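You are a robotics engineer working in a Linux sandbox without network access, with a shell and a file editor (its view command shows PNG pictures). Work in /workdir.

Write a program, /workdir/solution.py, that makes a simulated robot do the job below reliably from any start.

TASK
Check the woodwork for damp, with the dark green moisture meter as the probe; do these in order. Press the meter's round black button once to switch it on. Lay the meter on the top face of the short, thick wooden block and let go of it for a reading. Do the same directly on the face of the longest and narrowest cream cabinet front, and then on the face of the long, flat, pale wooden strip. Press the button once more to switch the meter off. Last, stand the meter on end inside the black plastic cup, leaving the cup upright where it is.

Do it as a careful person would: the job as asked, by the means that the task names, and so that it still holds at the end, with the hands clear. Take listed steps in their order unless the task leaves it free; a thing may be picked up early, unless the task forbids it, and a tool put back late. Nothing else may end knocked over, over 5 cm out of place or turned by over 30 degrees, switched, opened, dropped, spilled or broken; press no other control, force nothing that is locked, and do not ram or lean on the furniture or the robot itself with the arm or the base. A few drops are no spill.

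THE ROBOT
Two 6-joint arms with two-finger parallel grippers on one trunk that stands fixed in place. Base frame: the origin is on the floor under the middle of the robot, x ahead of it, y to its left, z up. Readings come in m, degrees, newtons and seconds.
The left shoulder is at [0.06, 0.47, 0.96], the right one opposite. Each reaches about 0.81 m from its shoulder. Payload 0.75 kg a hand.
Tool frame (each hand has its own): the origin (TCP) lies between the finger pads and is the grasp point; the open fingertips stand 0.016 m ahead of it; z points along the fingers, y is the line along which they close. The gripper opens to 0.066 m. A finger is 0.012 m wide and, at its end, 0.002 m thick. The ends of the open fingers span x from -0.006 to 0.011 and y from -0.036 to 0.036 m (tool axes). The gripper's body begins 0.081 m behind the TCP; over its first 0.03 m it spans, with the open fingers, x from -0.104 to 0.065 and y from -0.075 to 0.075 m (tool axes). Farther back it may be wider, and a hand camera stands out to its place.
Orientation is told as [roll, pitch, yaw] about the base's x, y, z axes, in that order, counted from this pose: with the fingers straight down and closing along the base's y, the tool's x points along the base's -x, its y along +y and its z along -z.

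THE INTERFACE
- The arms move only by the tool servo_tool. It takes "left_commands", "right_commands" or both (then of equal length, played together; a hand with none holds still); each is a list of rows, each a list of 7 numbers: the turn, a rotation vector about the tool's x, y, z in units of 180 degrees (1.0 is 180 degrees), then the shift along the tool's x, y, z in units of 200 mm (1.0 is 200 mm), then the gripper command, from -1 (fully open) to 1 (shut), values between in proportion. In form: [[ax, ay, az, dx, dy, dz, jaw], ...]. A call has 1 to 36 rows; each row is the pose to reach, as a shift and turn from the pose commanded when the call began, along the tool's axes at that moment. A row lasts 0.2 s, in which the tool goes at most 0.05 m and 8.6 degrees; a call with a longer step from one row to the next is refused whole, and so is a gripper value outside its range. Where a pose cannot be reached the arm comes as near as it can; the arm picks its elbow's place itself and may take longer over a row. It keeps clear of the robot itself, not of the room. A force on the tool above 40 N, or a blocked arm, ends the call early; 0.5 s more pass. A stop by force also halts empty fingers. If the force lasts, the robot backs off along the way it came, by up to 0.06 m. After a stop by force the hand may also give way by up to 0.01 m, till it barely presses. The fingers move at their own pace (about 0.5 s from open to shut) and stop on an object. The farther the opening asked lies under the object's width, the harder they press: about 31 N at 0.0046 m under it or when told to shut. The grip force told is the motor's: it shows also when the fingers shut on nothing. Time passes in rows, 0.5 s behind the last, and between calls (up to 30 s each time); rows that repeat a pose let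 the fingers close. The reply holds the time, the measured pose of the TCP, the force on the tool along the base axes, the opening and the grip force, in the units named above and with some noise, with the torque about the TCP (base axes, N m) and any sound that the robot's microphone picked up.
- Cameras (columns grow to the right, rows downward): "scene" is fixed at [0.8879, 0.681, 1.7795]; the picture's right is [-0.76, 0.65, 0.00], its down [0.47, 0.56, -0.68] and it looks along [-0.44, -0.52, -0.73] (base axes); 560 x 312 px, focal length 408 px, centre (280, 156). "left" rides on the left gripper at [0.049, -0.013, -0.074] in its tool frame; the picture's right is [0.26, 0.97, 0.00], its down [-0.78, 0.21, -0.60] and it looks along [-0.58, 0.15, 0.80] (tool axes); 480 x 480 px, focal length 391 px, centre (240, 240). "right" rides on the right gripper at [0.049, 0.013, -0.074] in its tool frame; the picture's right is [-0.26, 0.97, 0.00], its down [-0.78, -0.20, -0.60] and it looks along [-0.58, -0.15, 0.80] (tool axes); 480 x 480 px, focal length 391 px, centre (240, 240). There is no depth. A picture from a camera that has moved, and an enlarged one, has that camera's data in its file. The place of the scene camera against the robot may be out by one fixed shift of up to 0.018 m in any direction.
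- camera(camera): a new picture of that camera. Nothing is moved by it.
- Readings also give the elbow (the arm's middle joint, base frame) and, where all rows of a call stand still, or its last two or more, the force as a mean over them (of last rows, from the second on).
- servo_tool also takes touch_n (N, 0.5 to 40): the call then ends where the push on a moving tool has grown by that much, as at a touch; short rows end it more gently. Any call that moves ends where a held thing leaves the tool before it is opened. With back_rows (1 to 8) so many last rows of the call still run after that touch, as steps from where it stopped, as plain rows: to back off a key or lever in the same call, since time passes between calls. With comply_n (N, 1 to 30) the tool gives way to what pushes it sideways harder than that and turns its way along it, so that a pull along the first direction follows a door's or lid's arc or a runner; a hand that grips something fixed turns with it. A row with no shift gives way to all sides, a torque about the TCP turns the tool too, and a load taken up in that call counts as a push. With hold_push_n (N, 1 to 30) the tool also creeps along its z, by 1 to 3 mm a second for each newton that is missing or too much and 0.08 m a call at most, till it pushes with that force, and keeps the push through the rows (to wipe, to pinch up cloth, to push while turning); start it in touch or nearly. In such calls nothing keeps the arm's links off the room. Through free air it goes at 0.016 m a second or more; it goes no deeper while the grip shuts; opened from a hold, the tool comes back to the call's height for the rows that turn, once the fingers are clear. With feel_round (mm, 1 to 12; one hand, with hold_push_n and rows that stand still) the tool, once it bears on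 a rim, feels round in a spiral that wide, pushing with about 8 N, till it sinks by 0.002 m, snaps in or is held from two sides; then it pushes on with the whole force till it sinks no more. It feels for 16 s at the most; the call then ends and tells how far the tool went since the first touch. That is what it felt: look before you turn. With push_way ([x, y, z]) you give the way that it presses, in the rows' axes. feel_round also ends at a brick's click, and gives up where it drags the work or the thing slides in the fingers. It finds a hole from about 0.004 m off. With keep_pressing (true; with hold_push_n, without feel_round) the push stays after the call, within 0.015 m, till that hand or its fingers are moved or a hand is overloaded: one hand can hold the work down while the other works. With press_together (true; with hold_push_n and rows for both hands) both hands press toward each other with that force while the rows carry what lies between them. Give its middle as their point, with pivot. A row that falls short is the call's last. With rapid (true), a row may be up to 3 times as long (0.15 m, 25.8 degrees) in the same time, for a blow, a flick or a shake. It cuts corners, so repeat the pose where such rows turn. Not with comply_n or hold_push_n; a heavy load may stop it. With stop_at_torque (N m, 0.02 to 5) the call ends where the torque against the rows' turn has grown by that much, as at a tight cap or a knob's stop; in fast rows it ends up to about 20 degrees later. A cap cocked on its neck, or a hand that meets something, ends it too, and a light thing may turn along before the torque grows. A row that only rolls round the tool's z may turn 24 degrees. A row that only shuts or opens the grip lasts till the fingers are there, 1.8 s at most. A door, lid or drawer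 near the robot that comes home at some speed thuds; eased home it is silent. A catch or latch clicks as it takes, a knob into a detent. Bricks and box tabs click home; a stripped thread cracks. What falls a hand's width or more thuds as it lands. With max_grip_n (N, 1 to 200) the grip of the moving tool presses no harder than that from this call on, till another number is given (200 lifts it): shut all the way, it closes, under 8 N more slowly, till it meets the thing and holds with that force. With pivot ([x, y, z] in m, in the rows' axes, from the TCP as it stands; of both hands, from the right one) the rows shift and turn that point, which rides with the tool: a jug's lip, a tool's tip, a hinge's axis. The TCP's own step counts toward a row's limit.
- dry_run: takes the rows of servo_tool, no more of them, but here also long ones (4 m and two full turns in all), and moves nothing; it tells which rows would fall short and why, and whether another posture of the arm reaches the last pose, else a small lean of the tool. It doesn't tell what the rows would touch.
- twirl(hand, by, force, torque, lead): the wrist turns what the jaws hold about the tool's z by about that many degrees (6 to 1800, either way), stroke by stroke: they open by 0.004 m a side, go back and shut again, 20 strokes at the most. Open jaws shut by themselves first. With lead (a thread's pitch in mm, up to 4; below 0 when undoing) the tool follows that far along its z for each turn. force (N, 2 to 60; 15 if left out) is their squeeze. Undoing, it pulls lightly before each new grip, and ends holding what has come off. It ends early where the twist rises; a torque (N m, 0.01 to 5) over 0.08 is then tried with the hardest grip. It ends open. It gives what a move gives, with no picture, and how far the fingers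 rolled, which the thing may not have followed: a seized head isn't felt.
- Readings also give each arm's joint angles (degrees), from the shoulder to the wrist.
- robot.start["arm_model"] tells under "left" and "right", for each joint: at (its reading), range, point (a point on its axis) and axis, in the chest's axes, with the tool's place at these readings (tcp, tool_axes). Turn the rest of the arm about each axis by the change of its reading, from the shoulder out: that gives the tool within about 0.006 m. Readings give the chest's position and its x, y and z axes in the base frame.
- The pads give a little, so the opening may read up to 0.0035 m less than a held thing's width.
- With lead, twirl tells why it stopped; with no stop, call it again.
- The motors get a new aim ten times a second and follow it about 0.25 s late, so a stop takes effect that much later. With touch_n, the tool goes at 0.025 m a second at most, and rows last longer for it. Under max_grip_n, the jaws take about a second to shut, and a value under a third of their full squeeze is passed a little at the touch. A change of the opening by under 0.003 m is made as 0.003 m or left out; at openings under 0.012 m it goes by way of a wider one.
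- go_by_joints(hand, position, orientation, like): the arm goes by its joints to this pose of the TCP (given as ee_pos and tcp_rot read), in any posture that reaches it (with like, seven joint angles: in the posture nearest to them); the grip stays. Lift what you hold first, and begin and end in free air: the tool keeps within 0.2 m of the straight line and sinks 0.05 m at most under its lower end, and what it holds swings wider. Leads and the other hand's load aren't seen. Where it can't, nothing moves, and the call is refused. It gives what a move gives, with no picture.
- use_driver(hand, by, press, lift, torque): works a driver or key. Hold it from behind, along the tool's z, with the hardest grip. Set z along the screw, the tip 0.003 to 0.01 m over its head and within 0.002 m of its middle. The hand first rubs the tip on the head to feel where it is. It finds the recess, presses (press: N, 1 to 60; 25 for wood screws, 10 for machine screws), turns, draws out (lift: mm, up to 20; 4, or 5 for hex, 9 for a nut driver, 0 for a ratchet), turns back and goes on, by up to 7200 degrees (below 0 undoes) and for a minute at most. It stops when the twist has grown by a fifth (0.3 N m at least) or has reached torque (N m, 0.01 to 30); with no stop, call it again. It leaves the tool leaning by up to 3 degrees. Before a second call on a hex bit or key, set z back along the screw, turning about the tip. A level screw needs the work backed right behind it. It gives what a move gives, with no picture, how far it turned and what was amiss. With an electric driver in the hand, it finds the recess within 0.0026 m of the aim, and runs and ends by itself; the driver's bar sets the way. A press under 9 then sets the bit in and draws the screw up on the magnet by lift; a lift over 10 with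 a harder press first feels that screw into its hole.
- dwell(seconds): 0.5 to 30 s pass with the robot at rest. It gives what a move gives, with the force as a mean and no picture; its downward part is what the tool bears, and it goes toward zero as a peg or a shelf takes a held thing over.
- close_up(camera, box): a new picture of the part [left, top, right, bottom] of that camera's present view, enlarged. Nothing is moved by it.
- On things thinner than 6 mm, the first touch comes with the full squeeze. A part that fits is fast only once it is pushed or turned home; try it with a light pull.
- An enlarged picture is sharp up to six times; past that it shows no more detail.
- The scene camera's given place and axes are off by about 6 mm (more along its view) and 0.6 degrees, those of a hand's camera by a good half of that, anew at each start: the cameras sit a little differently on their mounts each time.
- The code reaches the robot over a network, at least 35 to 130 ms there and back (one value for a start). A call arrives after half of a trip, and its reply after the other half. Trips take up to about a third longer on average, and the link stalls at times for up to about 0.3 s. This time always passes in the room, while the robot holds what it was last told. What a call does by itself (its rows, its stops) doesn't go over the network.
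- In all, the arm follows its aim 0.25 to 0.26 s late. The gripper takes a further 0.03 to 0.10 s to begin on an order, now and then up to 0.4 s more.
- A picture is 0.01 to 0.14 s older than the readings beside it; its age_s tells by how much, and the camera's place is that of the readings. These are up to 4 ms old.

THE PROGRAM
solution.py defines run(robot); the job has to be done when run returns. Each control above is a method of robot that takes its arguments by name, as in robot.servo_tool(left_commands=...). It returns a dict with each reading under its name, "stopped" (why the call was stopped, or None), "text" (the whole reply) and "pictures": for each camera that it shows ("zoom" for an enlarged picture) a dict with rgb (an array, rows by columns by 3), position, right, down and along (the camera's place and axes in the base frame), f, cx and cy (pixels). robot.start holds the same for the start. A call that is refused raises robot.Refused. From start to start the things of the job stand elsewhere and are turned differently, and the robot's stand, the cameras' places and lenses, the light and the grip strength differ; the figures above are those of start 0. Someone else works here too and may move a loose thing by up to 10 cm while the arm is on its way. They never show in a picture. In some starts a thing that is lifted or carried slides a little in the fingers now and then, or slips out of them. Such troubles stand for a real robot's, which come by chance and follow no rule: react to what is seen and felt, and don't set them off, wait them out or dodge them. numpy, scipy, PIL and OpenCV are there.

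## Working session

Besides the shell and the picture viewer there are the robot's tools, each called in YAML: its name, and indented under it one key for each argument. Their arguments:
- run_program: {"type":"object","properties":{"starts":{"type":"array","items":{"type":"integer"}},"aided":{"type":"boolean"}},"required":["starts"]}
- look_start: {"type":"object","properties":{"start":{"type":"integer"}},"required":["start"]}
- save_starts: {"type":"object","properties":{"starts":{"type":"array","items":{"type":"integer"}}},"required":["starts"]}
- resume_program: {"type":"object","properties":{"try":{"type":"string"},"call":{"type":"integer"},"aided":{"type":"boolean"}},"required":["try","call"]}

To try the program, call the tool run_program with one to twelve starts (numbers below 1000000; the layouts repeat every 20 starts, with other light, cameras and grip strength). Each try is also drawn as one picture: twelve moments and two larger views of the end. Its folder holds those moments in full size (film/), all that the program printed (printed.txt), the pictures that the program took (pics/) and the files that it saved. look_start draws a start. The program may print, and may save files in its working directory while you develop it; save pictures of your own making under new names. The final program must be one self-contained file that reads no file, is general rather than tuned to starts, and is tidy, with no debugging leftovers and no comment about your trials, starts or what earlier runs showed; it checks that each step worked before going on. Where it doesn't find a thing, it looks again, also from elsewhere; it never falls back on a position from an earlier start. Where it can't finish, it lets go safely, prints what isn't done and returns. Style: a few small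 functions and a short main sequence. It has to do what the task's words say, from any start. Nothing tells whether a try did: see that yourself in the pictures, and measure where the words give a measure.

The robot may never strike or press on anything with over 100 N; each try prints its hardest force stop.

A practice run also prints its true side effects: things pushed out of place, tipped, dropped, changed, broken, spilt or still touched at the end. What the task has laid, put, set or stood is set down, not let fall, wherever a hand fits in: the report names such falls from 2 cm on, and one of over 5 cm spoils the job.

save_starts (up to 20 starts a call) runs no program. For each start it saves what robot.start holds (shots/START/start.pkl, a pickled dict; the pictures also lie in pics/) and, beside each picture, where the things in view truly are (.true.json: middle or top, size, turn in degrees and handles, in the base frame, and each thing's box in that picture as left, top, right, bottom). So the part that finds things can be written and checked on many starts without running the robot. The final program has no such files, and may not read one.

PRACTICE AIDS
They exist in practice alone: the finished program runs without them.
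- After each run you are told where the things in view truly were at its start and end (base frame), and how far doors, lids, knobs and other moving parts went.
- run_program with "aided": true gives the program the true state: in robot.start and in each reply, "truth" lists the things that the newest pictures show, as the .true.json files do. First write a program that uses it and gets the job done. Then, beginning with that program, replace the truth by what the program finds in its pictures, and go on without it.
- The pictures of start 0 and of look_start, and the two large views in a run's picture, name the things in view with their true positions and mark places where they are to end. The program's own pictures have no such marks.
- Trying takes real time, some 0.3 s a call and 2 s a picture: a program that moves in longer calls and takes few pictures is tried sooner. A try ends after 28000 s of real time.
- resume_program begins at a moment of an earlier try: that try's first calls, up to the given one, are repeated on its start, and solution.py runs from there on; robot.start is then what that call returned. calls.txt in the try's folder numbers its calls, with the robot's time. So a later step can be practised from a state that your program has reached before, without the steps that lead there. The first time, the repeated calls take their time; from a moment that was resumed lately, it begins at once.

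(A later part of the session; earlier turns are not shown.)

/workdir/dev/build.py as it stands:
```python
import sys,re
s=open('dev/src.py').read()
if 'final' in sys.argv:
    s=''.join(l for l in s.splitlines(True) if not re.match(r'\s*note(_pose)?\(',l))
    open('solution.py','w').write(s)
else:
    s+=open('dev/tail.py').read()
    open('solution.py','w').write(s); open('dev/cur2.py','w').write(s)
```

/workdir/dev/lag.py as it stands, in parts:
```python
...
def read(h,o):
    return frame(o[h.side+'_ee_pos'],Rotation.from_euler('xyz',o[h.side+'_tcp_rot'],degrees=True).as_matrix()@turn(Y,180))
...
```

```bash
cd /workdir; sed -n 1,480p dev/src.py
```

```text
"""Check the woodwork for damp with the moisture meter, then stand the meter in the cup.

Poses are 4x4 matrices in the base frame, lengths are in metres. A thing's origin is the middle
of its underside and its x axis runs along its length (the meter's toward the button end).
"""
import contextlib
import itertools

import cv2
import numpy as np
from numpy.linalg import inv, norm
from scipy.optimize import least_squares
from scipy.spatial import cKDTree
from scipy.spatial.transform import Rotation

X, Y, Z = np.eye(3)


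class Mishap(Exception):
    """A step did not go as planned."""


# ---------------------------------------------------------------- geometry

def turn(axis, degrees):
    return Rotation.from_rotvec(np.radians(degrees) * axis).as_matrix()


def frame(position=0.0, rotation=np.eye(3)):
    pose = np.eye(4)
    pose[:3, :3], pose[:3, 3] = rotation, position
    return pose


def screw(change):
    return frame(change[:3], Rotation.from_rotvec(change[3:]).as_matrix())


def hinge(point, axis, degrees):
    return frame(point, turn(axis, degrees)) @ frame(-point)


def apply(pose, points):
    return points @ pose[:3, :3].T + pose[:3, 3]


def raised(pose, height):
    return frame(height * Z) @ pose


def backed(pose, distance):
    return pose @ frame(-distance * Z)


def gap(pose, other):
    return norm(pose[:3, 3] - other[:3, 3])


def attitude(heading, lean):
    """Fingers down and leaning toward the heading, the camera behind them."""
    return turn(Z, heading) @ turn(Y, 180 - lean)


def ramp(value, low, high):
    return np.clip((value - low) / (high - low), 0, 1)


def slab(length, width, z, radius=0.0, x=0.0):
    """A level loop round a rectangle with rounded corners."""
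    angles = np.radians(np.arange(4)[:, None] * 90 + np.linspace(0, 90, 7))
    corners = np.array([[1, 1], [-1, 1], [-1, -1], [1, -1]]) * [length / 2 - radius, width / 2 - radius]
    loop = (corners[:, None] + radius * np.dstack([np.cos(angles), np.sin(angles)])).reshape(-1, 2)
    return np.c_[loop + [x, 0], np.full(len(loop), z)]


def disc(radius, z, x=0.0):
    return slab(2 * radius, 2 * radius, z, radius, x)


def box(low, high, step):
    """Points that fill a box."""
    spans = [np.linspace(a, b, int(np.ceil((b - a) / step)) + 1) for a, b in zip(low, high)]
    return np.stack(np.meshgrid(*spans), axis=-1).reshape(-1, 3)


def grid(middle, radius, step, z):
    span = np.arange(-round(radius / step), round(radius / step) + 1) * step
    return np.stack(np.broadcast_arrays(middle[0] + span, middle[1] + span[:, None], z), axis=-1)


def resample(loop, count):
    loop = np.vstack([loop, loop[:1]])
    arc = np.r_[0, np.cumsum(norm(np.diff(loop, axis=0), axis=1) + 1e-9)]
    return np.transpose([np.interp((np.arange(count) + 0.5) / count * arc[-1], arc, column) for column in loop.T])


def settle(misses, start, spread, scale):
    """Least squares that shrugs off outliers and keeps the unknowns within their usual spread."""
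    def costs(values):
        miss = misses(values) / scale
        return np.r_[np.sign(miss) * np.sqrt(np.log1p(miss**2)), 2 * values / spread]
    return least_squares(costs, start, x_scale=spread, ftol=1e-4).x


# ---------------------------------------------------------------- shapes of the robot and the things

UPPER_ARM, FOREARM, WRIST, LONGEST_SPAN = 0.3059, 0.30, 0.20, 0.597
TIP = np.array([0.004, 0, 0.014])
MIRROR = np.array([[1, -1, 1], [1, 1, 1]])
FINGER_OUTLINE = np.array([[0.018, 0.046, -0.02], [0.0096, 0.0337, 0.016], [-0.0007, 0.0334, 0.016], [-0.011, 0.0357, -0.02]])
FINGER_HULL = np.vstack([FINGER_OUTLINE, box((-0.023, 0.037, -0.06), (0.027, 0.061, -0.06), 1)])
FINGER = np.vstack([box((-wide, 0.033, z), (max(wide, 0.011), outer, z), 0.012) for z, wide, outer in [
    (0.016, 0.003, 0.036), (0.005, 0.009, 0.042), (-0.006, 0.014, 0.047), (-0.017, 0.018, 0.053),
    (-0.028, 0.021, 0.058), (-0.039, 0.024, 0.06), (-0.05, 0.027, 0.061), (-0.061, 0.027, 0.061)]])
GRIPPER = np.vstack([FINGER, FINGER * MIRROR[0], box((-0.022, -0.075, -0.097), (0.022, 0.075, -0.072), 0.015),
                     box((0.045, -0.026, -0.092), (0.066, 0.026, -0.07), 0.015),
                     box((-0.107, -0.024, -0.135), (-0.045, 0.024, -0.092), 0.025)])

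WORK_AREA, WORK_RADIUS = np.array([0.5, 0, 0.85]), 0.45
BUTTON, DISPLAY, LABEL = np.array([[0.0148, 0, 0.035], [-0.0297, 0, 0.0268], [0.0502, 0, 0.0268]])


class Thing:
    """A convex body with a colour, and where it was last seen.

    Its marks are convex shapes on it, each with a shade: 1 if lighter than the rest, -1 if darker, else 0.
    """

    def __init__(self, name, colour, body, marks=()):
        self.name, self.colour, self.body, self.marks = name, colour, np.vstack(body), list(marks)
        self.length, self.height = np.ptp(self.body[:, 0]), self.body[:, 2].max()
        self.pose = frame(WORK_AREA)

    def hull(self, pose=None):
        return apply(self.pose if pose is None else pose, np.vstack([self.body] + [shape for shape, _ in self.marks]))

    @contextlib.contextmanager
    def unmarked(self):
        """For a while, know the thing by its outline alone."""
        marks, self.marks = self.marks, []
        try:
            yield
        finally:
            self.marks = marks

    def top(self):
        """Points that cover its top face."""
        rim = self.body[self.body[:, 2] == self.height]
        return apply(self.pose, np.vstack([resample(rim * [k, k, 1], int(600 * self.length)) for k in (0.3, 0.65, 1)]))


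def things():
    rounding = [(0.0063 * (1 - np.cos(angle)), 0.013 + side * (0.0067 + 0.0063 * np.sin(angle)))
                for angle in np.radians([0, 30, 60, 90]) for side in (-1, 1)]
    button = np.vstack([disc(0.0107, 0), disc(0.0107, -0.0085)]) + BUTTON
    return (Thing("meter", "green", [slab(0.12 - 2 * inset, 0.055 - 2 * inset, z, 0.01 - inset) for inset, z in rounding],
                  [(button, -1), (slab(0.0224, 0.0448, 0) + DISPLAY, 1), (slab(0.0103, 0.0413, 0) + LABEL, 0)]),
            Thing("block", "wood", [slab(0.12, 0.05, 0), slab(0.12, 0.05, 0.038)]),
            Thing("strip", "wood", [slab(0.28, 0.066, 0.006), slab(0.28, 0.066, 0.019)]),
            Thing("cup", "black", [disc(0.033, 0.002), disc(0.0417, 0.095)], [(disc(0.0415, 0.095), 0)]),
            Thing("cabinet front", None, [slab(0.775, 0.24, 0.019)], [(slab(0.645, 0.11, 0.019), 0)]))


# ---------------------------------------------------------------- seeing

def camera_pose(picture):
    return frame(picture["position"], np.transpose([picture[axis] for axis in ("right", "down", "along")]))


def sample(image, pixels):
    return cv2.remap(image, (pixels - 0.5).astype("f4"), None, cv2.INTER_LINEAR)


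class Shot:
    """A picture, its camera's pose, its colours (balanced on the pale bench) and which pixels count."""

    def __init__(self, picture, pose, hidden=(), cast=None):
        self.pose, self.focal, self.centre = pose, picture["f"], np.array([picture["cx"], picture["cy"]])
        self.grey = cv2.cvtColor(picture["rgb"], cv2.COLOR_RGB2GRAY)
        self.image = cv2.GaussianBlur(picture["rgb"].astype("f4"), (0, 0), 1.0)
        self.seen = np.ones(self.grey.shape, "f4")
        self.hide(hidden)
        tone = np.log(self.image + 6)
        pale = (tone.sum(axis=2) >= np.percentile(tone.sum(axis=2), 65)) & (picture["rgb"].max(axis=2) < 250)
        white = np.median(tone[pale], axis=0)
        self.cast = white - white[1] if cast is None else cast
        red, green, blue = np.moveaxis(tone - white[1] - self.cast, 2, 0)
        self.colours = {"green": ramp(green - np.maximum(red, blue + 0.03), 0, 0.08) * ramp(green, 0, -0.3),
                        "wood": ramp(red - blue, 0.2, 0.4) * ramp(green, -1.4, -1.0),
                        "brown": ramp(red - green, 0.07, 0.14),
                        "black": ramp(np.maximum(red, green), -0.9, -1.3)}

    def project(self, points):
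        local = apply(inv(self.pose), points)
        return self.centre + self.focal * local[..., :2] / np.maximum(local[..., 2:], 0.005)

    def share(self, colour, points):
        return sample(self.colours[colour], self.project(points)[None]).mean()

    def hide(self, bodies):
        for body in bodies:
            hull = cv2.convexHull(self.project(body).astype("i4"))
            cv2.polylines(cv2.fillConvexPoly(self.seen, hull, 0), [hull], True, 0, len(self.seen) // 40)
        return self


def search(shots, thing, middle, radius, step=0.004):
    """The level pose near the middle at which the thing's outline best encloses its colour, and how well."""
    level, size = middle[2] + thing.height / 2, thing.length / 2 + 0.01 + thing.height
    plane, half = grid(middle, radius + size, step, level), int(size / step) + 4
    poses = [frame(middle, turn(Z, yaw)) for yaw in range(0, 180, 6)]
    sums = np.zeros((4, len(poses), *plane.shape[:2]), "f4")
    for shot in shots:
        pixels, eye = shot.project(plane), shot.pose[:3, 3]
        seen, colour = sample(shot.seen, pixels), sample(shot.colours[thing.colour] * shot.seen, pixels)
        if any(shade for _, shade in thing.marks):
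            colour = cv2.morphologyEx(colour, cv2.MORPH_CLOSE, np.ones((7, 7))) * seen
        for i, pose in enumerate(poses):
            rays = apply(pose, thing.body) - eye
            shadow = (eye + rays * (level - eye[2]) / rays[:, 2:] - middle)[:, :2] / step + half
            inside = cv2.fillConvexPoly(np.zeros((2 * half + 1,) * 2, "f4"), cv2.convexHull(shadow.round().astype("i4")), 1)
            around = cv2.dilate(inside, np.ones((9, 9))) - inside
            for k, (image, kernel) in enumerate(itertools.product((colour, seen), (inside, around))):
                sums[k, i] += cv2.filter2D(image, -1, kernel / max(kernel.sum(), 1), borderType=cv2.BORDER_CONSTANT)
    score = sums[0] / np.maximum(sums[2], 0.8) - 1.5 * (sums[1] + 0.03) / (sums[3] + 0.06)
    score[:, norm(plane[..., :2] - middle[:2], axis=2) > radius] = -1
    i, row, column = np.unravel_index(score.argmax(), score.shape)
    return frame([*plane[row, column, :2], middle[2]], poses[i][:3, :3]), score.max()


def search_lines(shots, thing, middle, radius, step=0.004):
    """The level pose near the middle at which the thing's outline and marks best lie along edges of the pictures."""
    half = int(norm(thing.body, axis=1).max() / step) + 2
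    plane = grid(middle, radius + half * step, step, middle[2] + thing.height)
    views, grain = 1, 0  # directions are complex numbers with the angle doubled, so that opposite ones are alike
    for shot in shots:
        pixels = shot.project(plane)
        along_y, along_x = np.gradient(np.log(sample(shot.image, pixels) + 6), axis=(0, 1))
        slope, seen = ((along_x + 1j * along_y)**2).sum(axis=2), cv2.erode(sample(shot.seen, pixels), np.ones((5, 5)))
        views, grain = views + seen, grain + seen * np.exp(1j * np.angle(slope)) * np.minimum(np.abs(slope)**0.5, 0.1)
    grain = cv2.GaussianBlur(np.dstack([grain.real / views, grain.imag / views]).astype("f4"), (0, 0), 0.8)
    found = []
    for yaw in range(180):
        lines = np.zeros((2 * half + 1, 2 * half + 1, 2), "f4")
        for loop in (thing.body, thing.marks[0][0]):
            x, y, _ = turn(Z, yaw) @ resample(loop, 1000).T / step + half + 0.5
            across = -np.exp(2j * np.angle(np.gradient(x + 1j * y)))
            lines[y.astype(int), x.astype(int)] = np.c_[across.real, across.imag]
        score = cv2.matchTemplate(grain, lines, cv2.TM_CCORR) / lines.any(axis=2).sum()
        row, column = np.unravel_index(score.argmax(), score.shape)
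        found.append((score.max(), frame([*plane[row + half, column + half, :2], middle[2]], turn(Z, yaw))))
    return max(found, key=lambda pair: pair[0])[1]


def edges(shot, thing, pose, reach):
    """Points on the outlines of the thing and its marks, with the picture's edge next to each: place, normal, strength."""
    loops, shades = [], []
    for shape, shade in [(thing.body, 0)] + thing.marks:
        outline = shape[cv2.convexHull(shot.project(apply(pose, shape)).astype("f4"), returnPoints=False)[:, 0]]
        fine = resample(outline, int(np.ptp(outline, axis=0).sum() * 1200) + 60)
        arc = np.cumsum(norm(np.diff(shot.project(apply(pose, fine)), axis=0), axis=1))
        loops.append(fine[np.unique(arc // np.clip(arc[-1] / 20, 1, 6), return_index=True)[1]])
        shades += [[shade]] * len(loops[-1])
    points, ahead = np.vstack(loops), np.vstack([np.roll(loop, -1, axis=0) for loop in loops])
    pixels = shot.project(apply(pose, points))
    along = shot.project(apply(pose, ahead)) - pixels
    along /= norm(along, axis=1, keepdims=True) + 1e-9
    inward, offsets = along[:, ::-1] * [-1, 1], np.arange(-reach - 1, reach + 1.1, 0.5)
    lines = pixels[:, None] + offsets[:, None] * inward[:, None]
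    change = 2 * np.gradient(sum(sample(shot.image, lines + side * along[:, None]) for side in (-2, 0, 2)) / 3, axis=1)
    slope = norm(change, axis=2) * (change.sum(axis=2) * shades >= 0)
    before, here, after = slope[:, :-2], slope[:, 1:-1], slope[:, 2:]
    peak = here * (here >= before) * (here >= after) * (here > 1)
    best = np.arange(len(points)), (peak * np.exp(-2 * (offsets[1:-1] / reach)**2)).argmax(axis=1)
    fraction = (before - after)[best] / (4 * (before - 2 * here + after)[best] - 1e-6)
    offset = np.where(peak[best] > 0, offsets[1:-1][best[1]] + np.clip(fraction, -0.25, 0.25), 10 * reach)
    seen = sample(shot.seen, lines).min(axis=1) > 0.99
    return points[seen], (pixels + offset[:, None] * inward)[seen], inward[seen], ramp(peak[best], 1, 3.5)[seen]


def stray(shot, thing, pose):
    """The share of the thing's colour that shows where it should not: round about its outline and on its dark marks."""
    colour = shot.colours[thing.colour] * shot.seen
    inside = np.zeros_like(colour)
    for shape, fill in [(thing.body, 1)] + [(shape, 0) for shape, shade in thing.marks if shade < 0]:
        cv2.fillConvexPoly(inside, cv2.convexHull(shot.project(apply(pose, shape)).astype("i4")), fill)
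    return (colour * (cv2.dilate(inside, np.ones((61, 61))) - inside)).sum() / max((colour * inside).sum(), 1)


# How far a pose may be off its guess: along, and about, the thing's own axes.
SAME_LEVEL = (0.02, 0.02, 0.0003, 1e-5, 1e-5, 0.2)
ANY_LEVEL = (0.02, 0.02, 0.02, 1e-5, 1e-5, 0.2)
TILTED = (0.02, 0.02, 0.02, 0.2, 0.2, 0.2)
PINCHED = (0.01, 0.002, 0.005, 0.02, 0.15, 0.02)
PROPS = [hinge(0.013 * Z, axis, degrees) for axis in (X, Y) for degrees in (-22, 22)]


def fit(shots, thing, guesses, spread):
    """The best of the guesses once refined on the pictures' edges, and the share of its lines that have an edge."""
    results = []
    for guess in guesses:
        change = np.zeros(6)
        zoom = np.mean([shot.focal / norm(shot.pose[:3, 3] - apply(guess, thing.height * Z)) for shot in shots])
        for reach in np.maximum(np.array([0.009, 0.005, 0.002, 0.001]) * zoom, 2):
            found = [edges(shot, thing, guess @ screw(change), reach) for shot in shots]

            def misses(change):
                pose = guess @ screw(change)
                return np.concatenate([((shot.project(apply(pose, points)) - pixels) * normals).sum(axis=1)
                                       for shot, (points, pixels, normals, _) in zip(shots, found)])
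            change = settle(misses, change, np.array(spread), reach / 3)
        pose, strengths = guess @ screw(change), np.concatenate([strength for *_, strength in found])
        quality = strengths[np.abs(misses(change)) < 0.75 * reach].sum() / max(len(strengths), 60)
        if thing.colour == "green":
            quality -= 2 * np.median([stray(shot, thing, pose) for shot in shots])
        results.append((pose, quality))
    return max(results, key=lambda result: result[1])


def recognise(shots, thing, radius):
    """Look for the thing round its last pose: at its level, higher or lower, then propped up; and update that pose."""
    rises, level = np.arange(-0.04, 0.05, 0.02), [frame()]
    for rises, rocks, spread, enough in (([0], level, SAME_LEVEL, 0.66), (rises, level, ANY_LEVEL, 0.5), (rises, PROPS, TILTED, 0.6)):
        found = [search(shots, thing, thing.pose[:3, 3] + rise * Z, radius) for rise in rises]
        best = max(score for _, score in found)
        guesses = [pose @ frame(0, turn(Z, yaw)) @ rock
                   for pose, score in found if score > max(0.75 * best, 0.15) for yaw in (0, 180) for rock in rocks]
        note("rec", thing.name, np.round([s for _, s in found], 2))
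        if guesses and track(shots, thing, guesses, spread, enough):
            return True
    return False


def track(shots, thing, guesses, spread, enough):
    """Fit the thing and, if the pictures show it, bring its pose up to date. Only a plain tilt is believed."""
    pose, quality = fit(shots, thing, guesses, spread)
    if spread is TILTED and pose[2, 2] > 0.99:
        level = frame(pose[:3, 3], turn(Z, np.degrees(np.arctan2(pose[1, 0], pose[0, 0]))))
        pose, quality = fit(shots, thing, [level], ANY_LEVEL)
    note_pose(thing, pose, quality)
    if quality > enough:
        thing.pose = pose
    return quality > enough


def display_lit(shot, meter):
    """Whether dark figures stand on the meter's display."""
    pixels = shot.project(apply(meter.pose, box((-0.007, -0.017, 0), (0.007, 0.017, 0), 0.0005) + DISPLAY))[None]
    dark, light = np.percentile(sample(shot.grey, pixels), (4, 60))
    note("display", round(dark / light, 2))
    return dark < 0.75 * light


def clutter(shots, middle, step=0.004):
    """Tops of the other things that stand about: where all views show bare wood or fine detail."""
    space = np.array([grid(middle, 0.34, step, middle[2] + rise) for rise in np.arange(0, 0.088, step)])
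    views = votes = 0
    for shot in shots:
        pixels = shot.project(space.reshape(-1, *space.shape[2:]))
        corners = cv2.cornerMinEigenVal(np.log(shot.image.mean(axis=2) + 15), 13)
        busy = np.maximum(ramp(np.sqrt(np.abs(corners)), 0.014, 0.028), shot.colours["brown"])
        views, votes = views + sample(shot.seen, pixels), votes + sample(busy * shot.seen, pixels)
    filled = (votes > np.maximum(views - 0.8, 2.2)).reshape(space.shape[:3])
    height = cv2.medianBlur(filled.sum(axis=0).astype("f4"), 3) * step
    return (space[0] + height[..., None] * Z)[height > 0.034]


def fingertips(lens, shots):
    """Where the fingertips show: theirs are the only edges that stay put from view to view."""
    still = np.median([np.hypot(*np.gradient(shot.image.mean(axis=2))) for shot in shots], axis=0)
    still = cv2.GaussianBlur(np.minimum(still, 8), (0, 0), 1.5)
    shifts = np.mgrid[-30:31, -30:31].reshape(2, -1).T
    for side in MIRROR:
        corners = lens.project(FINGER_OUTLINE * side)
        outline = np.vstack([np.linspace(corners[i], corners[i] + share * (corners[j] - corners[i]), 20)
                             for i, j, share in ((1, 0, 0.4), (1, 2, 1), (2, 3, 0.4))])
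        yield corners[1] + shifts[sample(still, outline + shifts[:, None]).sum(axis=1).argmax()]


def matches(shots):
    """For each two views, the rays (in camera axes) to details that both show."""
    sift, features = cv2.SIFT_create(contrastThreshold=0.01), {}
    for i, shot in enumerate(shots):
        keys, looks = sift.detectAndCompute(shot.grey, cv2.erode(shot.seen, np.ones((21, 21))).astype("u1"))
        if len(keys) > 1:
            rays = np.c_[(cv2.KeyPoint_convert(keys) + 0.25 - shot.centre) / shot.focal, np.ones(len(keys))]
            features[i] = rays / norm(rays, axis=1, keepdims=True), np.sqrt(looks / looks.sum(axis=1, keepdims=True))
    for (i, (rays, looks)), (j, (other_rays, other_looks)) in itertools.combinations(features.items(), 2):
        best = [a for a, b in cv2.BFMatcher().knnMatch(looks, other_looks, k=2) if a.distance < 0.8 * b.distance]
        yield i, j, rays[[match.queryIdx for match in best]], other_rays[[match.trainIdx for match in best]]


# ---------------------------------------------------------------- an arm with its gripper and camera

class Hand:
    def __init__(self, robot, side):
        self.robot, self.side, self.reply, self.jaw = robot, side, robot.start, -1.0
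        self.model = robot.start["arm_model"][side]
        self.chest = np.array(robot.start["chest position"])
        self.shoulder = self.chest + self.model["point"][1]
        self.errors = np.zeros(9)  # of the six joint readings and of the camera's aim, in radians
        self.mount = inv(self.pose()) @ camera_pose(robot.start["pictures"][side])
        self.cast = None
        self.outset, self.home = self.pose(), frame(self.shoulder + [0.19, 0, 0.19], attitude(0, 0))

    def reading(self, reply):
        tilt = Rotation.from_euler("xyz", reply[self.side + "_tcp_rot"], degrees=True).as_matrix()
        return frame(reply[self.side + "_ee_pos"], tilt @ turn(Y, 180))

    def pose(self, reply=None):
        """The tool's pose as read, corrected for the errors of the joint readings."""
        reply, read, true = reply or self.reply, frame(self.chest), frame(self.chest)
        for joint, error in zip((0, 1, 3, 4, 5, 6), self.errors):
            point, axis = np.array(self.model["point"][joint]), np.array(self.model["axis"][joint])
            angle = reply[self.side + "_joint angles"][joint] - self.model["at"][joint]
            read, true = read @ hinge(point, axis, angle), true @ hinge(point, axis, angle + np.degrees(error))
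        return true @ inv(read) @ self.reading(reply)

    def eye(self, reply):
        return self.pose(reply) @ screw(np.r_[TIP, self.errors[6:]]) @ frame(-TIP) @ self.mount

    def photograph(self):
        self.reply = {**self.robot.dwell(seconds=0.5), **self.robot.camera(camera=self.side)}
        return self.reply

    def shot(self, reply=None):
        reply = reply or self.photograph()
        finger = FINGER_HULL - Y * (0.033 - reply[self.side + "_gripper_width"] / 2)
        fingers = [apply(self.pose(reply), finger * side) for side in MIRROR]
        return Shot(reply["pictures"][self.side], self.eye(reply), fingers, self.cast)

    def calibrate(self, replies):
        """Find the camera's mount from the fingertips, and the joints' errors from views that have to agree."""
        shots, lens = [self.shot(reply) for reply in replies], Shot(replies[0]["pictures"][self.side], self.mount)
        self.cast = np.median([shot.cast for shot in shots], axis=0)
        tips, pairs = list(fingertips(lens, shots)), list(matches(shots))
        shift = settle(lambda change: (lens.project(apply(screw(change), FINGER_OUTLINE[1] * MIRROR)) - tips).ravel() / 10,
                       np.zeros(6), np.repeat([0.1, 0.15], 3), 1)
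        self.mount = inv(screw(shift)) @ self.mount
        linked = np.eye(9)  # the wrist's errors turn the tool far more than they shift it
        linked[(0, 1, 2), (3, 4, 4)] = -0.37, 0.1, -0.25

        def misses(values):
            self.errors = linked @ values
            eyes, found = [self.eye(reply) for reply in replies], []
            for i, j, rays, other_rays in pairs:
                base, rays, other_rays = (eyes[i] - eyes[j])[:3, 3], rays @ eyes[i][:3, :3].T, other_rays @ eyes[j][:3, :3].T
                planes = np.cross(base, rays), np.cross(base, other_rays)
                found.append(lens.focal * (planes[0] * other_rays).sum(axis=1) / norm(np.hstack(planes), axis=1))
            return np.concatenate(found)
        values = np.zeros(9)
        for scale in (12, 6, 3, 1.5):
            values = settle(misses, values, np.repeat([0.002, 0.06, 0.004], 3), scale)
        note("cal", self.side, int((np.abs(misses(values)) < 1).sum()), (linked @ values * 1000).round())
        self.errors = linked @ values

    def posture(self, pose):
        """The wrist's distance from the shoulder, and its three joint angles, at this pose of the tool."""
        wrist = backed(pose, WRIST)[:3, 3] - self.shoulder
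        span = norm(wrist)
        bend = np.arccos(min(1, (span**2 + FOREARM**2 - UPPER_ARM**2) / (2 * span * FOREARM)))
        forearm = Rotation.from_euler("yz", [bend - np.arcsin(wrist[2] / span), np.arctan2(wrist[1], wrist[0])])
        m = forearm.as_matrix().T @ pose[:3, :3]
        return span, *np.degrees([np.arctan2(m[1, 2], -m[2, 2]), np.arccos(np.clip(m[0, 2], -1, 1)), np.arctan2(m[0, 1], -m[0, 0])])

    def slack(self, pose):
        """How far a pose lies within the arm's reach; a degree counts as a millimetre."""
        span, roll, pitch, spin = self.posture(pose)
        degrees = min(95 - abs(roll), 124 - pitch, pitch - 20, 165 - abs(spin), -100 * pose[2, 2] - 40)
        return min(LONGEST_SPAN - span, span - 0.27, degrees / 1000)

    def within_reach(self, pose):
        wrist = backed(pose, WRIST)[:3, 3] - self.shoulder
        room = np.sqrt(max(LONGEST_SPAN**2 - wrist[2]**2, 0.01))
        return frame(-wrist * [1, 1, 0] * max(0, 1 - room / norm(wrist[:2]))) @ pose

    def way(self, start, goal, pace):
        """Poses on a straight line from start to goal, with the wrist's last joint turning evenly."""
        axis = np.cross(start[:3, 2], goal[:3, 2])
        axis, swing = axis / max(norm(axis), 1e-9), np.degrees(np.arctan2(norm(axis), start[:3, 2] @ goal[:3, 2]))
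```

```bash
cd /workdir; sed -n 480,1000p dev/src.py
```

```text
        axis, swing = axis / max(norm(axis), 1e-9), np.degrees(np.arctan2(norm(axis), start[:3, 2] @ goal[:3, 2]))
        spins = [self.posture(self.within_reach(pose))[3] for pose in (start, goal)]

        def between(share):
            pose = self.within_reach(frame((start + share * (goal - start))[:3, 3], turn(axis, share * swing) @ start[:3, :3]))
            return pose @ frame(0, turn(Z, np.interp(share, (0, 1), spins) - self.posture(pose)[3]))
        trial = np.array([between(share) for share in np.linspace(0, 1, 13)])
        steps = inv(trial[:-1]) @ trial[1:]
        turns = np.degrees(Rotation.from_matrix(steps[:, :3, :3]).magnitude())
        count = int(12 * max(norm(steps[:, :3, 3], axis=1).max() / pace, turns.max() / min(7.5, 250 * pace))) + 1
        return [between(row / count) for row in range(1, count + 1)]

    def servo(self, rows, **options):
        self.reply = self.robot.servo_tool(**{self.side + "_commands": [[*row, self.jaw] for row in rows]}, **options)

    def move(self, goal, pace):
        """One move toward the goal. With the arm stretched out, friction alone can stop it, which is no mishap."""
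        start, held = self.pose(), self.holds()
        way = np.array(self.way(start, goal, pace)[:36])
        turns = Rotation.from_matrix(start[:3, :3].T @ way[:, :3, :3]).as_rotvec()
        shifts = (way - start)[:, :3, 3] @ self.reading(self.reply)[:3, :3]
        self.servo(np.c_[turns / np.pi, shifts / 0.2].tolist())
        if held and not self.holds():
            raise Mishap("the meter slipped from the fingers")
        if self.reply["stopped"] and self.posture(start)[0] < 0.57 and self.posture(goal)[0] < 0.57:
            raise Mishap("the arm was stopped on its way")

    def miss(self, goal):
        """How far the tool is off a pose; being too high counts least."""
        pose, goal = self.pose(), self.within_reach(goal)
        off, angle = (pose - goal)[:3, 3], Rotation.from_matrix(pose[:3, :3].T @ goal[:3, :3]).magnitude()
        return max(norm(off[:2]), -off[2] / 1.5, off[2] / 4, angle / 10)

    def go(self, goal, tolerance, pace=0.03):
        """The soft joints fall short, so move again until the readings are at the goal."""
        for _ in range(6):
            if self.miss(goal) < tolerance:
                return
            self.move(goal, pace)
        if self.miss(goal) > tolerance + 0.006:
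            raise Mishap("the hand does not get to its place")

    def sink(self, goal, beyond):
        """Step down to the goal and a little beyond, or until the tool bears on something; tells its offset from the goal.

        The joints are soft, so a step that the tool does not follow adds only a few newtons.
        """
        above, owed = (self.pose() - goal)[2, 3], 0
        while above > -beyond and owed < 0.06:
            step = 0.012 if above > 0.012 else 0.005
            self.move(raised(goal, above - step) if above > 0.012 else raised(self.pose(), -step), 0.004)
            sunk = above - (self.pose() - goal)[2, 3]
            above, owed = above - sunk, owed + step - sunk
            if sunk < 0.002 and self.reply[self.side + "_force"][2] > 11:
                break
        note("sink", round(owed * 1000), ((self.pose() - goal)[:3, 3] * 1000).round(1), self.reply[self.side + "_force"])
        return (self.pose() - goal)[:3, 3]

    def tap(self, depth):
        """Down and up again, briskly: a button that is eased through its switching point can switch twice."""
        down = -self.reading(self.reply)[2, :3]
        depths = [*np.arange(0.01, depth, 0.01), depth, depth, depth - 0.048, depth - 0.09]
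        self.servo([[0, 0, 0, *down * row / 0.2] for row in depths])

    def grip(self, shut, force=200):
        self.jaw = 1.0 if shut else -1.0
        self.servo([[0.0] * 6] * 5, max_grip_n=force)

    def holds(self):
        return self.jaw > 0 and self.reply[self.side + "_gripper_width"] > 0.045

    def vantages(self, thing, distance, tilts):
        """The poses within reach from which the camera looks down on the thing."""
        views = (frame(apply(thing.pose, thing.height / 2 * Z), turn(Z, azimuth) @ turn(Y, 180 - tilt) @ turn(Z, roll))
                 for tilt in tilts for azimuth in range(0, 360, 30) for roll in range(0, 360, 30))
        return [pose for pose in (backed(view, distance) @ inv(self.mount) for view in views) if self.slack(pose) > 0.014]

    def variety(self, poses, count):
        """Some of the poses, as unlike each other as can be."""
        traits = np.array([[*(pose @ self.mount)[:3, 2] * 200, *np.multiply(self.posture(pose)[1:], (0.7, 0.5, 0.7))] for pose in poses])
        chosen = [traits[:, 2].argmin()]
        while len(chosen) < count:
            chosen.append(cKDTree(traits[chosen]).query(traits)[0].argmax())
        return sorted((poses[i] for i in chosen), key=lambda pose: self.posture(pose)[3])


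# ---------------------------------------------------------------- the bench and what is done on it

HOVER = 0.04
STAND_OFF = frame([0.035, 0, -0.085])  # from here the camera has a good view of where the fingers work
SLIDES = [frame(0.007 * steps * X) for steps in range(-4, 5)]
SIDESTEPS = [frame(0.007 * steps * Y) for steps in (0, -1, 1)]
ROCKS = [hinge(0.013 * Z, axis, degrees) for axis, degrees in ((X, 0), (X, -12), (X, 12), (Y, -8), (Y, 8))]


def grips(offsets, leans):
    """(cost, tool pose in the meter's frame) for pinching the meter's sides, so far behind its middle."""
    return [(200 * abs(offset) + 0.03 * lean, frame(0, turn(Z, end)) @ frame([-offset, 0, 0.009], attitude(0, lean)) @ frame(-TIP))
            for offset in offsets for lean in leans for end in (0, 180)]


class Bench:
    def __init__(self, robot):
        self.robot, self.left, self.right = robot, Hand(robot, "left"), Hand(robot, "right")
        self.meter, self.block, self.strip, self.cup, self.front = things()
        self.clutter = np.zeros((0, 3))
        self.held = None  # the meter's pose in the frame of the tool that holds it

    # finding things

    def overview(self):
        picture = self.robot.camera(camera="scene")["pictures"]["scene"]
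        return Shot(picture, camera_pose(picture), [apply(hand.pose(), self.outline(hand)) for hand in (self.left, self.right)])

    def outline(self, hand):
        """Points of the gripper and of what it holds, in the tool's frame."""
        return np.vstack([GRIPPER, self.meter.hull(self.held)]) if hand.holds() else GRIPPER

    def overviews(self, *hands):
        """Two looks from the scene camera, with the hands in different places: in either they may hide a thing."""
        for hand in hands:
            self.travel(hand, hand.outset)
        first = self.overview()
        for hand in hands:
            self.travel(hand, hand.home)
        return first, self.overview()

    def spot(self, thing, shots, ruled_out=()):
        """Roughly place a thing anywhere in the work area."""
        hidden = [*ruled_out, self.strip.hull()] if thing is self.block else ruled_out
        thing.pose = search([shot.hide(hidden) for shot in shots], thing, WORK_AREA, WORK_RADIUS, step=0.005)[0]

    def locate(self, hand, thing):
        """Look at a thing from near by; failing that from farther off, and wherever the scene camera sees its like."""
        last_seen, tried = thing.pose, []
        for attempt in range(4):
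            if attempt > 1:
                self.spot(thing, self.overviews(hand), tried)
                tried.append(thing.hull())
            spin = hand.posture(hand.pose())[3]
            poses = hand.vantages(thing, 0.19 + thing.length / 2 + 0.08 * (attempt > 0), (8, 18, 28, 36, 45))
            if not poses:
                continue
            self.travel(hand, min(poses, key=lambda pose: (pose @ hand.mount)[2, 2] + abs(hand.posture(pose)[3] - spin) / 1000))
            shot = hand.shot().hide([] if thing is self.meter else [self.meter.hull()])
            if recognise([shot], thing, 0.13):
                return shot
            if thing is self.meter and self.face_down(shot):
                self.turn_over(hand)
        thing.pose = last_seen
        raise Mishap(f"the {thing.name} is not to be found within reach")

    def views(self, hand, thing):
        """Calibrate a hand on views of a thing and its surroundings, and return them."""
        poses, replies = hand.vantages(thing, 0.38, (8, 18, 28, 36)), []
        if not poses:
            raise Mishap(f"the {thing.name} is out of reach")
        for pose in hand.variety(poses, 7):
            hand.go(pose, 0.03)
            replies.append(hand.photograph())
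        hand.calibrate(replies)
        return [hand.shot(reply) for reply in replies]

    def find_front(self, shots):
        """The long, narrow front lies under the strip, which also ties the scene camera to the hand's views."""
        overview, middle = self.overview(), self.strip.pose[:3, 3]
        overview.pose[:3, 3] += middle - search([overview], self.strip, middle, 0.04)[0][:3, 3]
        guess = search_lines(shots + [overview], self.front, middle - 0.011 * Z, 0.25)
        if not track(shots, self.front, [guess @ side for side in SIDESTEPS], ANY_LEVEL, 0.35):
            raise Mishap("the cabinet front is not to be found")

    def survey(self):
        shots, known = self.overviews(self.left, self.right), (self.meter, self.cup, self.strip, self.block)
        for thing in known:
            self.spot(thing, shots)

        shots = self.views(self.left, self.strip)
        if not recognise(shots, self.strip, 0.1):
            self.locate(self.left, self.strip)
            shots = self.views(self.left, self.strip)
        self.left.go(self.left.home, 0.03)
        self.find_front(shots)

        between = Thing("meter", None, [disc(0.01, 0.026)])
        between.pose = frame(0.6 * self.meter.pose[:3, 3] + 0.4 * self.block.pose[:3, 3])
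        shots = self.views(self.right, between)
        for thing in (self.meter, self.block, self.cup):
            if not recognise(shots, thing, 0.13):
                self.locate(self.right, thing)
        middle = np.r_[between.pose[:2, 3], self.meter.pose[2, 3]]
        self.clutter = clutter([shot.hide(thing.hull() for thing in known) for shot in shots], middle)
        for thing in known:
            self.clutter = self.clutter[cKDTree(thing.top()[:, :2]).query(self.clutter[:, :2])[0] > 0.015]

    # choosing poses and ways

    def clearance(self, but=None):
        """A function that tells how near some points come to what stands on the bench."""
        tops = np.vstack([self.clutter] + [thing.top() for thing in (self.block, self.strip, self.cup) if thing is not but])
        filled = np.vstack([tops - depth * Z for depth in np.arange(0, 0.1, 0.008)])
        tree = cKDTree(filled[filled[:, 2] > WORK_AREA[2] - 0.01])
        return lambda points: min(0.04, tree.query(points, distance_upper_bound=0.04)[0].min())

    @staticmethod
    def strain(hand, pose, clearance, load=np.zeros((0, 3)), rise=0.015):
        """The cost of working at a pose: it grows near obstacles and is endless out of reach."""
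        slack = min(hand.slack(near) for near in (pose, raised(pose, rise), pose @ STAND_OFF))
        if slack < 0:
            return np.inf
        room = clearance(np.vstack([load] + [apply(backed(pose, distance), GRIPPER) for distance in (0, 0.025, 0.05)]))
        return max(0, 20 - 1000 * room)**2 / 10 + max(0, 20 - 1000 * slack) / 4

    def entry(self, support):
        """From how far above its place the meter has to come straight down."""
        return 0.015 + (self.cup.height if support is self.cup else 0)

    def plan(self, hand, grips, support, places):
        """The cheapest of the grips together with the cheapest of the places that go with it."""
        around, beside, best = self.clearance(), self.clearance(but=support), (np.inf, None, None)
        for cost, grip in grips:
            cost += self.strain(hand, self.meter.pose @ grip, around)
            for extra, place in places:
                if cost + extra < best[0]:
                    strain = self.strain(hand, place @ grip, beside, apply(place, self.meter.body), self.entry(support))
                    strain += 2 * norm((place - self.meter.pose)[:3, 0])
                    best = min(best, (cost + extra + strain, grip, place), key=lambda plan: plan[0])
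        if best[1] is None:
            raise Mishap(f"the meter or the {support.name} is out of reach")
        note("plan", hand.side, support.name, round(best[0], 1), "lean", round(np.degrees(np.arccos(-best[1][2, 2]))), "tip", apply(best[1], TIP).round(3), "posture", np.round(hand.posture(best[2] @ best[1]), 2))
        return best[1:]

    def travel(self, hand, goal):
        """Go up, across and down to the goal, no higher than it takes to clear what stands between."""
        start, clearance, body = hand.pose(), self.clearance(), self.outline(hand)
        for height in np.arange(min(start[2, 3], goal[2, 3]), max(start[2, 3], goal[2, 3], 1.1) + 0.01, 0.01):
            ends = [raised(pose, max(0, height - pose[2, 3])) for pose in (start, goal)]
            swept = np.vstack([apply(pose, body) for pose in hand.way(*ends, 0.02)])
            if clearance(swept) > 0.03 and swept[:, 2].min() > WORK_AREA[2] + 0.035:
                break
        pace = 0.02 if hand.holds() else 0.03
        for pose, tolerance in zip((*ends, goal), (0.007, 0.012, 0.005 if hand.holds() else 0.012)):
            hand.go(pose, tolerance, pace)

    # handling the meter

    def confirm(self, shot):
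        """Whether a look from close by shows the meter about where it is thought to lie."""
        expected = self.meter.pose
        guess = fit([shot], self.meter, [expected @ slide @ side for slide in SLIDES for side in SIDESTEPS], ANY_LEVEL)[0]
        shows = track([shot], self.meter, [guess @ rock for rock in ROCKS], TILTED, 0.52 if self.meter.marks else 0.35)
        return shows and gap(self.meter.pose, expected) < 0.018

    def approach(self, hand, grip):
        """Stop short of a pose on the meter, and look whether the meter is still there."""
        self.travel(hand, self.meter.pose @ grip @ STAND_OFF)
        if not self.confirm(hand.shot()):
            raise Mishap("the meter is not where it was")
        return self.meter.pose @ grip

    def take(self, hand, grip):
        goal = self.approach(hand, grip)
        hand.go(raised(goal, HOVER), 0.004, 0.01)
        if hand.sink(goal, -0.002)[2] > 0.01:
            raise Mishap("the fingers do not get down beside the meter")
        hand.grip(True)
        self.held = inv(hand.pose()) @ self.meter.pose
        self.held[1, 3] = 0
        if not hand.holds():
            raise Mishap("the fingers missed the meter")

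    def check_hold(self, hand):
        """See how the meter sits in the fingers now; the farther it seems to have slid, the plainer that has to show."""
        shot, tool = hand.shot(), hand.pose()
        if not hand.holds():
            raise Mishap("the meter slipped from the fingers")
        expected = self.meter.hull(tool @ self.held)
        fits = [fit([shot], self.meter, [raised(tool, -sag) @ hinge(TIP, Y, tilt) @ self.held @ slide], PINCHED)
                for sag in (0, 0.007) for tilt in (0, -10, 10) for slide in SLIDES[1:-1]]
        pose, quality = max(fits, key=lambda found: found[1] - 10 * norm(self.meter.hull(found[0]) - expected, axis=1).mean())
        note("hold", round(quality, 2), ((inv(tool @ self.held) @ pose)[:3, 3] * 1000).round(1), Rotation.from_matrix((inv(tool @ self.held) @ pose)[:3, :3]).as_rotvec(degrees=True).round(1))
        note_pose(self.meter, pose, quality)
        if quality > 0.55:
            self.held = inv(tool) @ pose
        return shot

    def set_down(self, hand, place, beyond=0.015):
        """Lower the meter until it bears, let go and draw back."""
        off = hand.sink(place @ inv(self.held), beyond)
        if abs(off[2]) > 0.015 or norm(off[:2]) > 0.014:
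            raise Mishap("the meter did not come to rest where it should")
        self.meter.pose = frame(off * [1, 1, 0]) @ place
        self.let_go(hand)

    @staticmethod
    def let_go(hand):
        """Ease off before opening, and rise before drawing back, so that the fingers stay off the support."""
        hand.move(raised(hand.pose(), 0.01), 0.006)
        hand.grip(False)
        pose = hand.pose()
        hand.go(raised(pose, 0.025), 0.008, 0.008)
        hand.go(pose @ STAND_OFF, 0.012, 0.01)

    def face_down(self, shot):
        """Whether the meter shows its plain back, as it may after a fall."""
        with self.meter.unmarked():
            found = recognise([shot], self.meter, 0.13)
        buttons = [apply(self.meter.pose, disc(0.007, 0.03, side * BUTTON[0])) for side in (-1, 1)]
        note("back", found, [shot.share("green", button) for button in buttons])
        return found and all(shot.share("green", button) > 0.8 for button in buttons)

    def turn_over(self, hand):
        """Take the meter by one end, stand it on the front's frame past upright, then let it swivel and draw it down flat."""
        grip, place = self.plan(hand, grips((0.038,), (35, 40, 45)), self.front, self.tipped())
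        with self.meter.unmarked():
            self.take(hand, grip)
        self.travel(hand, raised(place @ inv(self.held), HOVER))
        hand.sink(place @ inv(self.held), 0.03)
        hand.grip(True, 4)
        start = hand.pose()
        ahead = start[:3, 2] * [1, 1, 0] / norm(start[:2, 2])
        for angle in np.radians(range(15, 91, 15)):
            draw, drop = np.sin(angle), 1 - np.cos(angle)
            pose = frame(-0.1 * draw * ahead - 0.08 * drop * Z) @ hinge(apply(start, TIP), np.cross(Z, ahead), 25 * drop) @ start
            hand.go(pose, 0.008, 0.008)
        self.meter.pose = frame(place[:3, 3] - 0.065 * (ahead + Z))
        self.let_go(hand)

    def recover(self, hand):
        """After a mishap: put the meter back if it is still held, and get the open hand clear."""
        if hand.holds():
            try:
                self.travel(hand, raised(self.meter.pose @ inv(self.held), HOVER))
                self.set_down(hand, self.meter.pose)
            except Mishap:
                if hand.holds():
                    hand.sink(raised(hand.pose(), -0.2), 0)
        elif hand.jaw > 0:
            self.meter.pose = frame([*hand.pose()[:2, 3], self.front.top()[0, 2]])
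        hand.grip(False)
        hand.move(raised(hand.pose(), 0.06), 0.01)

    def park(self, hand):
        if hand.jaw > 0:
            self.recover(hand)
        self.travel(hand, hand.home)

    def carry(self, hand, support, places, grips):
        """Bring the meter over one of the places on a support; returns that place."""
        self.locate(hand, self.meter)
        if support is not self.front:
            self.locate(hand, support)
        try:
            grip, place = self.plan(hand, grips, support, places())
        except Mishap:
            if support is not self.front:  # on the front's frame the meter can be taken in more ways
                self.lay(hand, self.front, self.on_frame)
            raise
        self.take(hand, grip)
        self.travel(hand, raised(place @ inv(self.held), self.entry(support) + 0.025))
        return place

    # the steps

    def lit(self, hand):
        return display_lit(self.locate(hand, self.meter), self.meter)

    def switch(self, hand, on):
        """Press the button, unless the display shows that this is done already."""
        if self.lit(hand) == on:
            return
        around = self.clearance()
        presses = [(0.2 * lean, frame(BUTTON, attitude(heading, lean)) @ frame([-0.007, 0, -0.016]))
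                   for lean in (0, 15, 30) for heading in range(0, 360, 30)]
        costs = [cost + self.strain(hand, self.meter.pose @ press, around) + abs(hand.posture(self.meter.pose @ press)[3]) / 100
                 for cost, press in presses]
        if min(costs) == np.inf:
            raise Mishap("the button is out of reach")
        goal = self.approach(hand, presses[np.argmin(costs)][1])
        hand.grip(True)
        hand.go(raised(goal, HOVER), 0.004, 0.01)
        overshoot = min(0.016, 0.03 * gap(goal, frame(hand.shoulder)))  # the arm is stiffer near its shoulder
        hand.tap(hand.sink(goal, -0.024)[2] + overshoot)
        hand.go(raised(goal, HOVER + 0.02), 0.012, 0.01)
        hand.grip(False)
        if self.lit(hand) != on:
            raise Mishap("the display did not change")

    def lay(self, hand, support, places):
        """Lay the meter on a support, leave it for a reading and see that it lies there."""
        place = self.carry(hand, support, places, grips((0, -0.012, 0.012, -0.024, 0.024, -0.036, 0.036), range(0, 46, 5)))
        self.check_hold(hand)
        self.set_down(hand, place)
        self.robot.dwell(seconds=2)
        if not self.confirm(hand.shot()):
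            self.locate(hand, self.meter)
        miss = (self.meter.pose - place)[:3, 3]
        note("laid", (miss * 1000).round(1))
        if norm(miss[:2]) > 0.02 or abs(miss[2]) > 0.012 or self.meter.pose[2, 2] < 0.99:
            raise Mishap(f"the meter does not lie well on the {support.name}")

    def cup_shows(self, shot, meter_pose):
        """Whether the cup's rim shows round the meter about where it is thought to be."""
        guesses = [frame(shift) @ self.cup.pose for shift in box((-0.008, -0.008, 0), (0.008, 0.008, 0), 0.008)]
        return track([shot.hide([self.meter.hull(meter_pose)])], self.cup, guesses, SAME_LEVEL, 0.6)

    def cup_filled(self, shot):
        """Whether the meter's green shows in the mouth of the cup."""
        mouth = np.vstack([disc(radius, self.cup.height) for radius in (0.008, 0.016, 0.024)])
        note("green", shot.share("green", apply(self.cup.pose, mouth)))
        return shot.share("green", apply(self.cup.pose, mouth)) > 0.3

    def stow(self, hand):
        """Stand the meter in the cup, unless it is there already, and see that both stand."""
        if self.cup_filled(self.locate(hand, self.cup)):
            return
        self.carry(hand, self.cup, self.in_cup, grips((0.038,), (35, 40)))
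        shot, now = self.check_hold(hand), hand.pose() @ self.held
        if not self.cup_shows(shot, now):
            raise Mishap("the cup does not show under the meter")
        place = min((pose for _, pose in self.in_cup()), key=lambda pose: norm((pose - now)[:3, :3]))
        goal = place @ inv(self.held)
        hand.go(raised(goal, self.cup.height + 0.03), 0.004, 0.01)
        over_rim = apply(goal, TIP)[2] - self.cup.top()[0, 2]
        self.set_down(hand, place, over_rim - 0.011)  # fingers that open inside the cup would carry it off
        shot = hand.shot()
        if not (self.cup_shows(shot, self.meter.pose) and self.cup_filled(shot)):
            raise Mishap("the meter does not stand in the cup")

    # where the meter may go, as (cost, pose)

    def shared(self, pose):
        """A cost that is least where both hands reach."""
        return 100 * max(norm(pose[:3, 3] - hand.shoulder) for hand in (self.left, self.right)), pose

    def on_block(self):
        return [(130 * abs(x) + 4 * abs(np.sin(np.radians(yaw))), self.block.pose @ frame([x, 0, self.block.height], turn(Z, yaw)))
                for x in (0, -0.015, 0.015) for yaw in range(0, 360, 15)]

    def on_frame(self):
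        return [self.shared(self.front.pose @ frame([x, y, self.front.height], turn(Z, yaw)))
                for x in np.arange(-0.3, 0.31, 0.02) for y in (-0.0875, 0.0875) for yaw in (0, 180)]

    def tipped(self):
        return [(cost, pose @ frame(0.06 * Z, turn(Y, pitch)) @ frame(-self.meter.height / 2 * Z))
                for cost, pose in self.on_frame() for pitch in (-103, 103)]

    def on_panel(self):
        return [(30 * abs(x), self.front.pose @ frame([x, 0, 0.011], turn(Z, yaw)))
                for x in np.arange(-0.24, 0.25, 0.02) for yaw in (0, 180)]

    def on_strip(self):
        return [self.shared(self.strip.pose @ frame([x, 0, self.strip.height], turn(Z, yaw)))
                for x in np.arange(-0.075, 0.08, 0.015) for yaw in (0, 180)]

    def in_cup(self):
        middle = self.cup.pose[:3, 3] + (self.meter.length / 2 + 0.004) * Z
        return [(0, frame(middle, turn(Z, yaw) @ turn(Y, pitch)) @ frame(-self.meter.height / 2 * Z))
                for yaw in range(0, 360, 10) for pitch in (-90, 90)]


def persist(bench, hand, step, *arguments):
    """Try a step until it has worked; tells the last mishap if it never does."""
    trouble = None
    for _ in range(6):
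        try:
            if trouble:
                bench.recover(hand)
            return step(*arguments)
        except (Mishap, bench.robot.Refused) as mishap:
            trouble = str(mishap)
            note("MISHAP", trouble)
    return trouble


def run(robot):
    bench = Bench(robot)
    left, right = bench.left, bench.right
    steps = [("finding the things", right, bench.survey),
             ("switching the meter on", right, bench.switch, right, True),
             ("the reading on the block", right, bench.lay, right, bench.block, bench.on_block),
             ("the reading on the cabinet front", right, bench.lay, right, bench.front, bench.on_frame),
             ("the reading on its panel", left, bench.lay, left, bench.front, bench.on_panel),
             ("the reading on the strip", left, bench.lay, left, bench.strip, bench.on_strip),
             ("switching the meter off", right, bench.switch, right, False),
             ("standing the meter in the cup", right, bench.stow, right)]
    for number, (name, hand, *step) in enumerate(steps):
        note("==", name)
        trouble = persist(bench, hand, *step)
        if trouble or number + 1 == len(steps) or steps[number + 1][1] is not hand:
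            persist(bench, hand, bench.park, hand)
        if trouble:
            print(f"Stopped: {trouble}. Not done: {', '.join(left_over[0] for left_over in steps[number:])}.")
            return
```

```bash
cd /workdir; python3 dev/build.py; python3 -c "import ast;ast.parse(open('solution.py').read())"; cat dev/tail.py; cat dev/chk.py
```

```text
# ---- development only
import pickle as _pk, time as _tm
np.set_printoptions(linewidth=200, suppress=True)
_S = {"truth": {}, "log": [], "notes": [], "t": 0}
_NAMES = {"meter": "moisture meter", "block": "glued corner block", "strip": "maple stile", "cup": "black plastic cup", "cabinet front": "narrow cabinet front"}
def note(*a):
    line = f"[{len(_S['log'])} {_S['t']:.0f}s] " + " ".join(str(x) for x in a)
    _S["notes"].append(line)
    if a[0] in ("MISHAP",): print(line[:160])
def note_pose(thing, pose, q):
    t = _S["truth"].get(_NAMES[thing.name]); mid = apply(pose, thing.height / 2 * Z)
    yaw = np.degrees(np.arctan2(pose[1, 0], pose[0, 0]))
    s = f"{thing.name} q {q:.2f} at {mid.round(3)} yaw {yaw:.0f}"
    if t: s += f" err {((mid - t['centre']) * 1000).round(1)} {(yaw - t['yaw'] + 45) % 90 - 45:.1f} tilt {t.get('tilt')}"
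    note("   ", s)
class _Rec:
    def __init__(s, r): s.r, s.start, s.Refused = r, r.start, r.Refused
    def __getattr__(s, name):
        def f(**k):
            out = getattr(s.r, name)(**k)
            if out.get("truth"): _S["truth"] = {t["name"]: t for t in out["truth"]}
            _S["t"] = out.get("t", _S["t"])
            keep = dict(out); keep["pictures"] = {c: {**p, "rgb": cv2.imencode(".png", p["rgb"])[1]} for c, p in (out.get("pictures") or {}).items()}
            _S["log"].append((name, k, keep))
            if out.get("stopped") and "as much as was asked" not in out["stopped"]: note("STOP", out["stopped"][:100])
            if out.get("heard"): note("heard", out["heard"])
            return out
        return f
_run, _Bench = run, Bench
class Bench(_Bench):
    def __init__(s, r): super().__init__(r); _S["bench"] = s
def run(robot):
    t0 = _tm.process_time()
    try: _run(_Rec(robot))
    finally:
        b = _S.get("bench"); note("cpu", round(_tm.process_time() - t0))
        open("notes.txt", "w").write("\n".join(_S["notes"]) + "\n")
        _pk.dump((robot.start, _S["log"], {h.side: (h.errors, h.mount, h.cast) for h in (b.left, b.right)}, b.clutter), open("log.pkl", "wb"))
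import sys; sys.path.insert(0,'dev')
from rl import *
def check(nm):
    r=Run(nm); out=[]
    for n,(name,k,o) in enumerate(r.log,1):
        if name=='dwell' and k['seconds']==2:
            T=r.truth(n+2); m=T['moisture meter']; z=m['foot_top_z'][0]
            s='glued corner block' if z>.885 else 'maple stile' if z>.864 else 'narrow cabinet front'
            p=frame([*T[s]['centre'][:2],0],turn(Z,T[s]['yaw'])); d=apply(inv(p),np.array([*m['centre'][:2],0]))
            out.append(f"{s.split()[-1]} z{z*1000:.0f} ({d[0]*1000:.0f},{d[1]*1000:.0f}) {(m['yaw']+90-T[s]['yaw']+90)%180-90:.0f}° t{m['tilt']}")
    return out
for f in sorted(glob.glob(f'runs/{sys.argv[1]}*')): print(f[9:],' | '.join(check(f[5:])))
```

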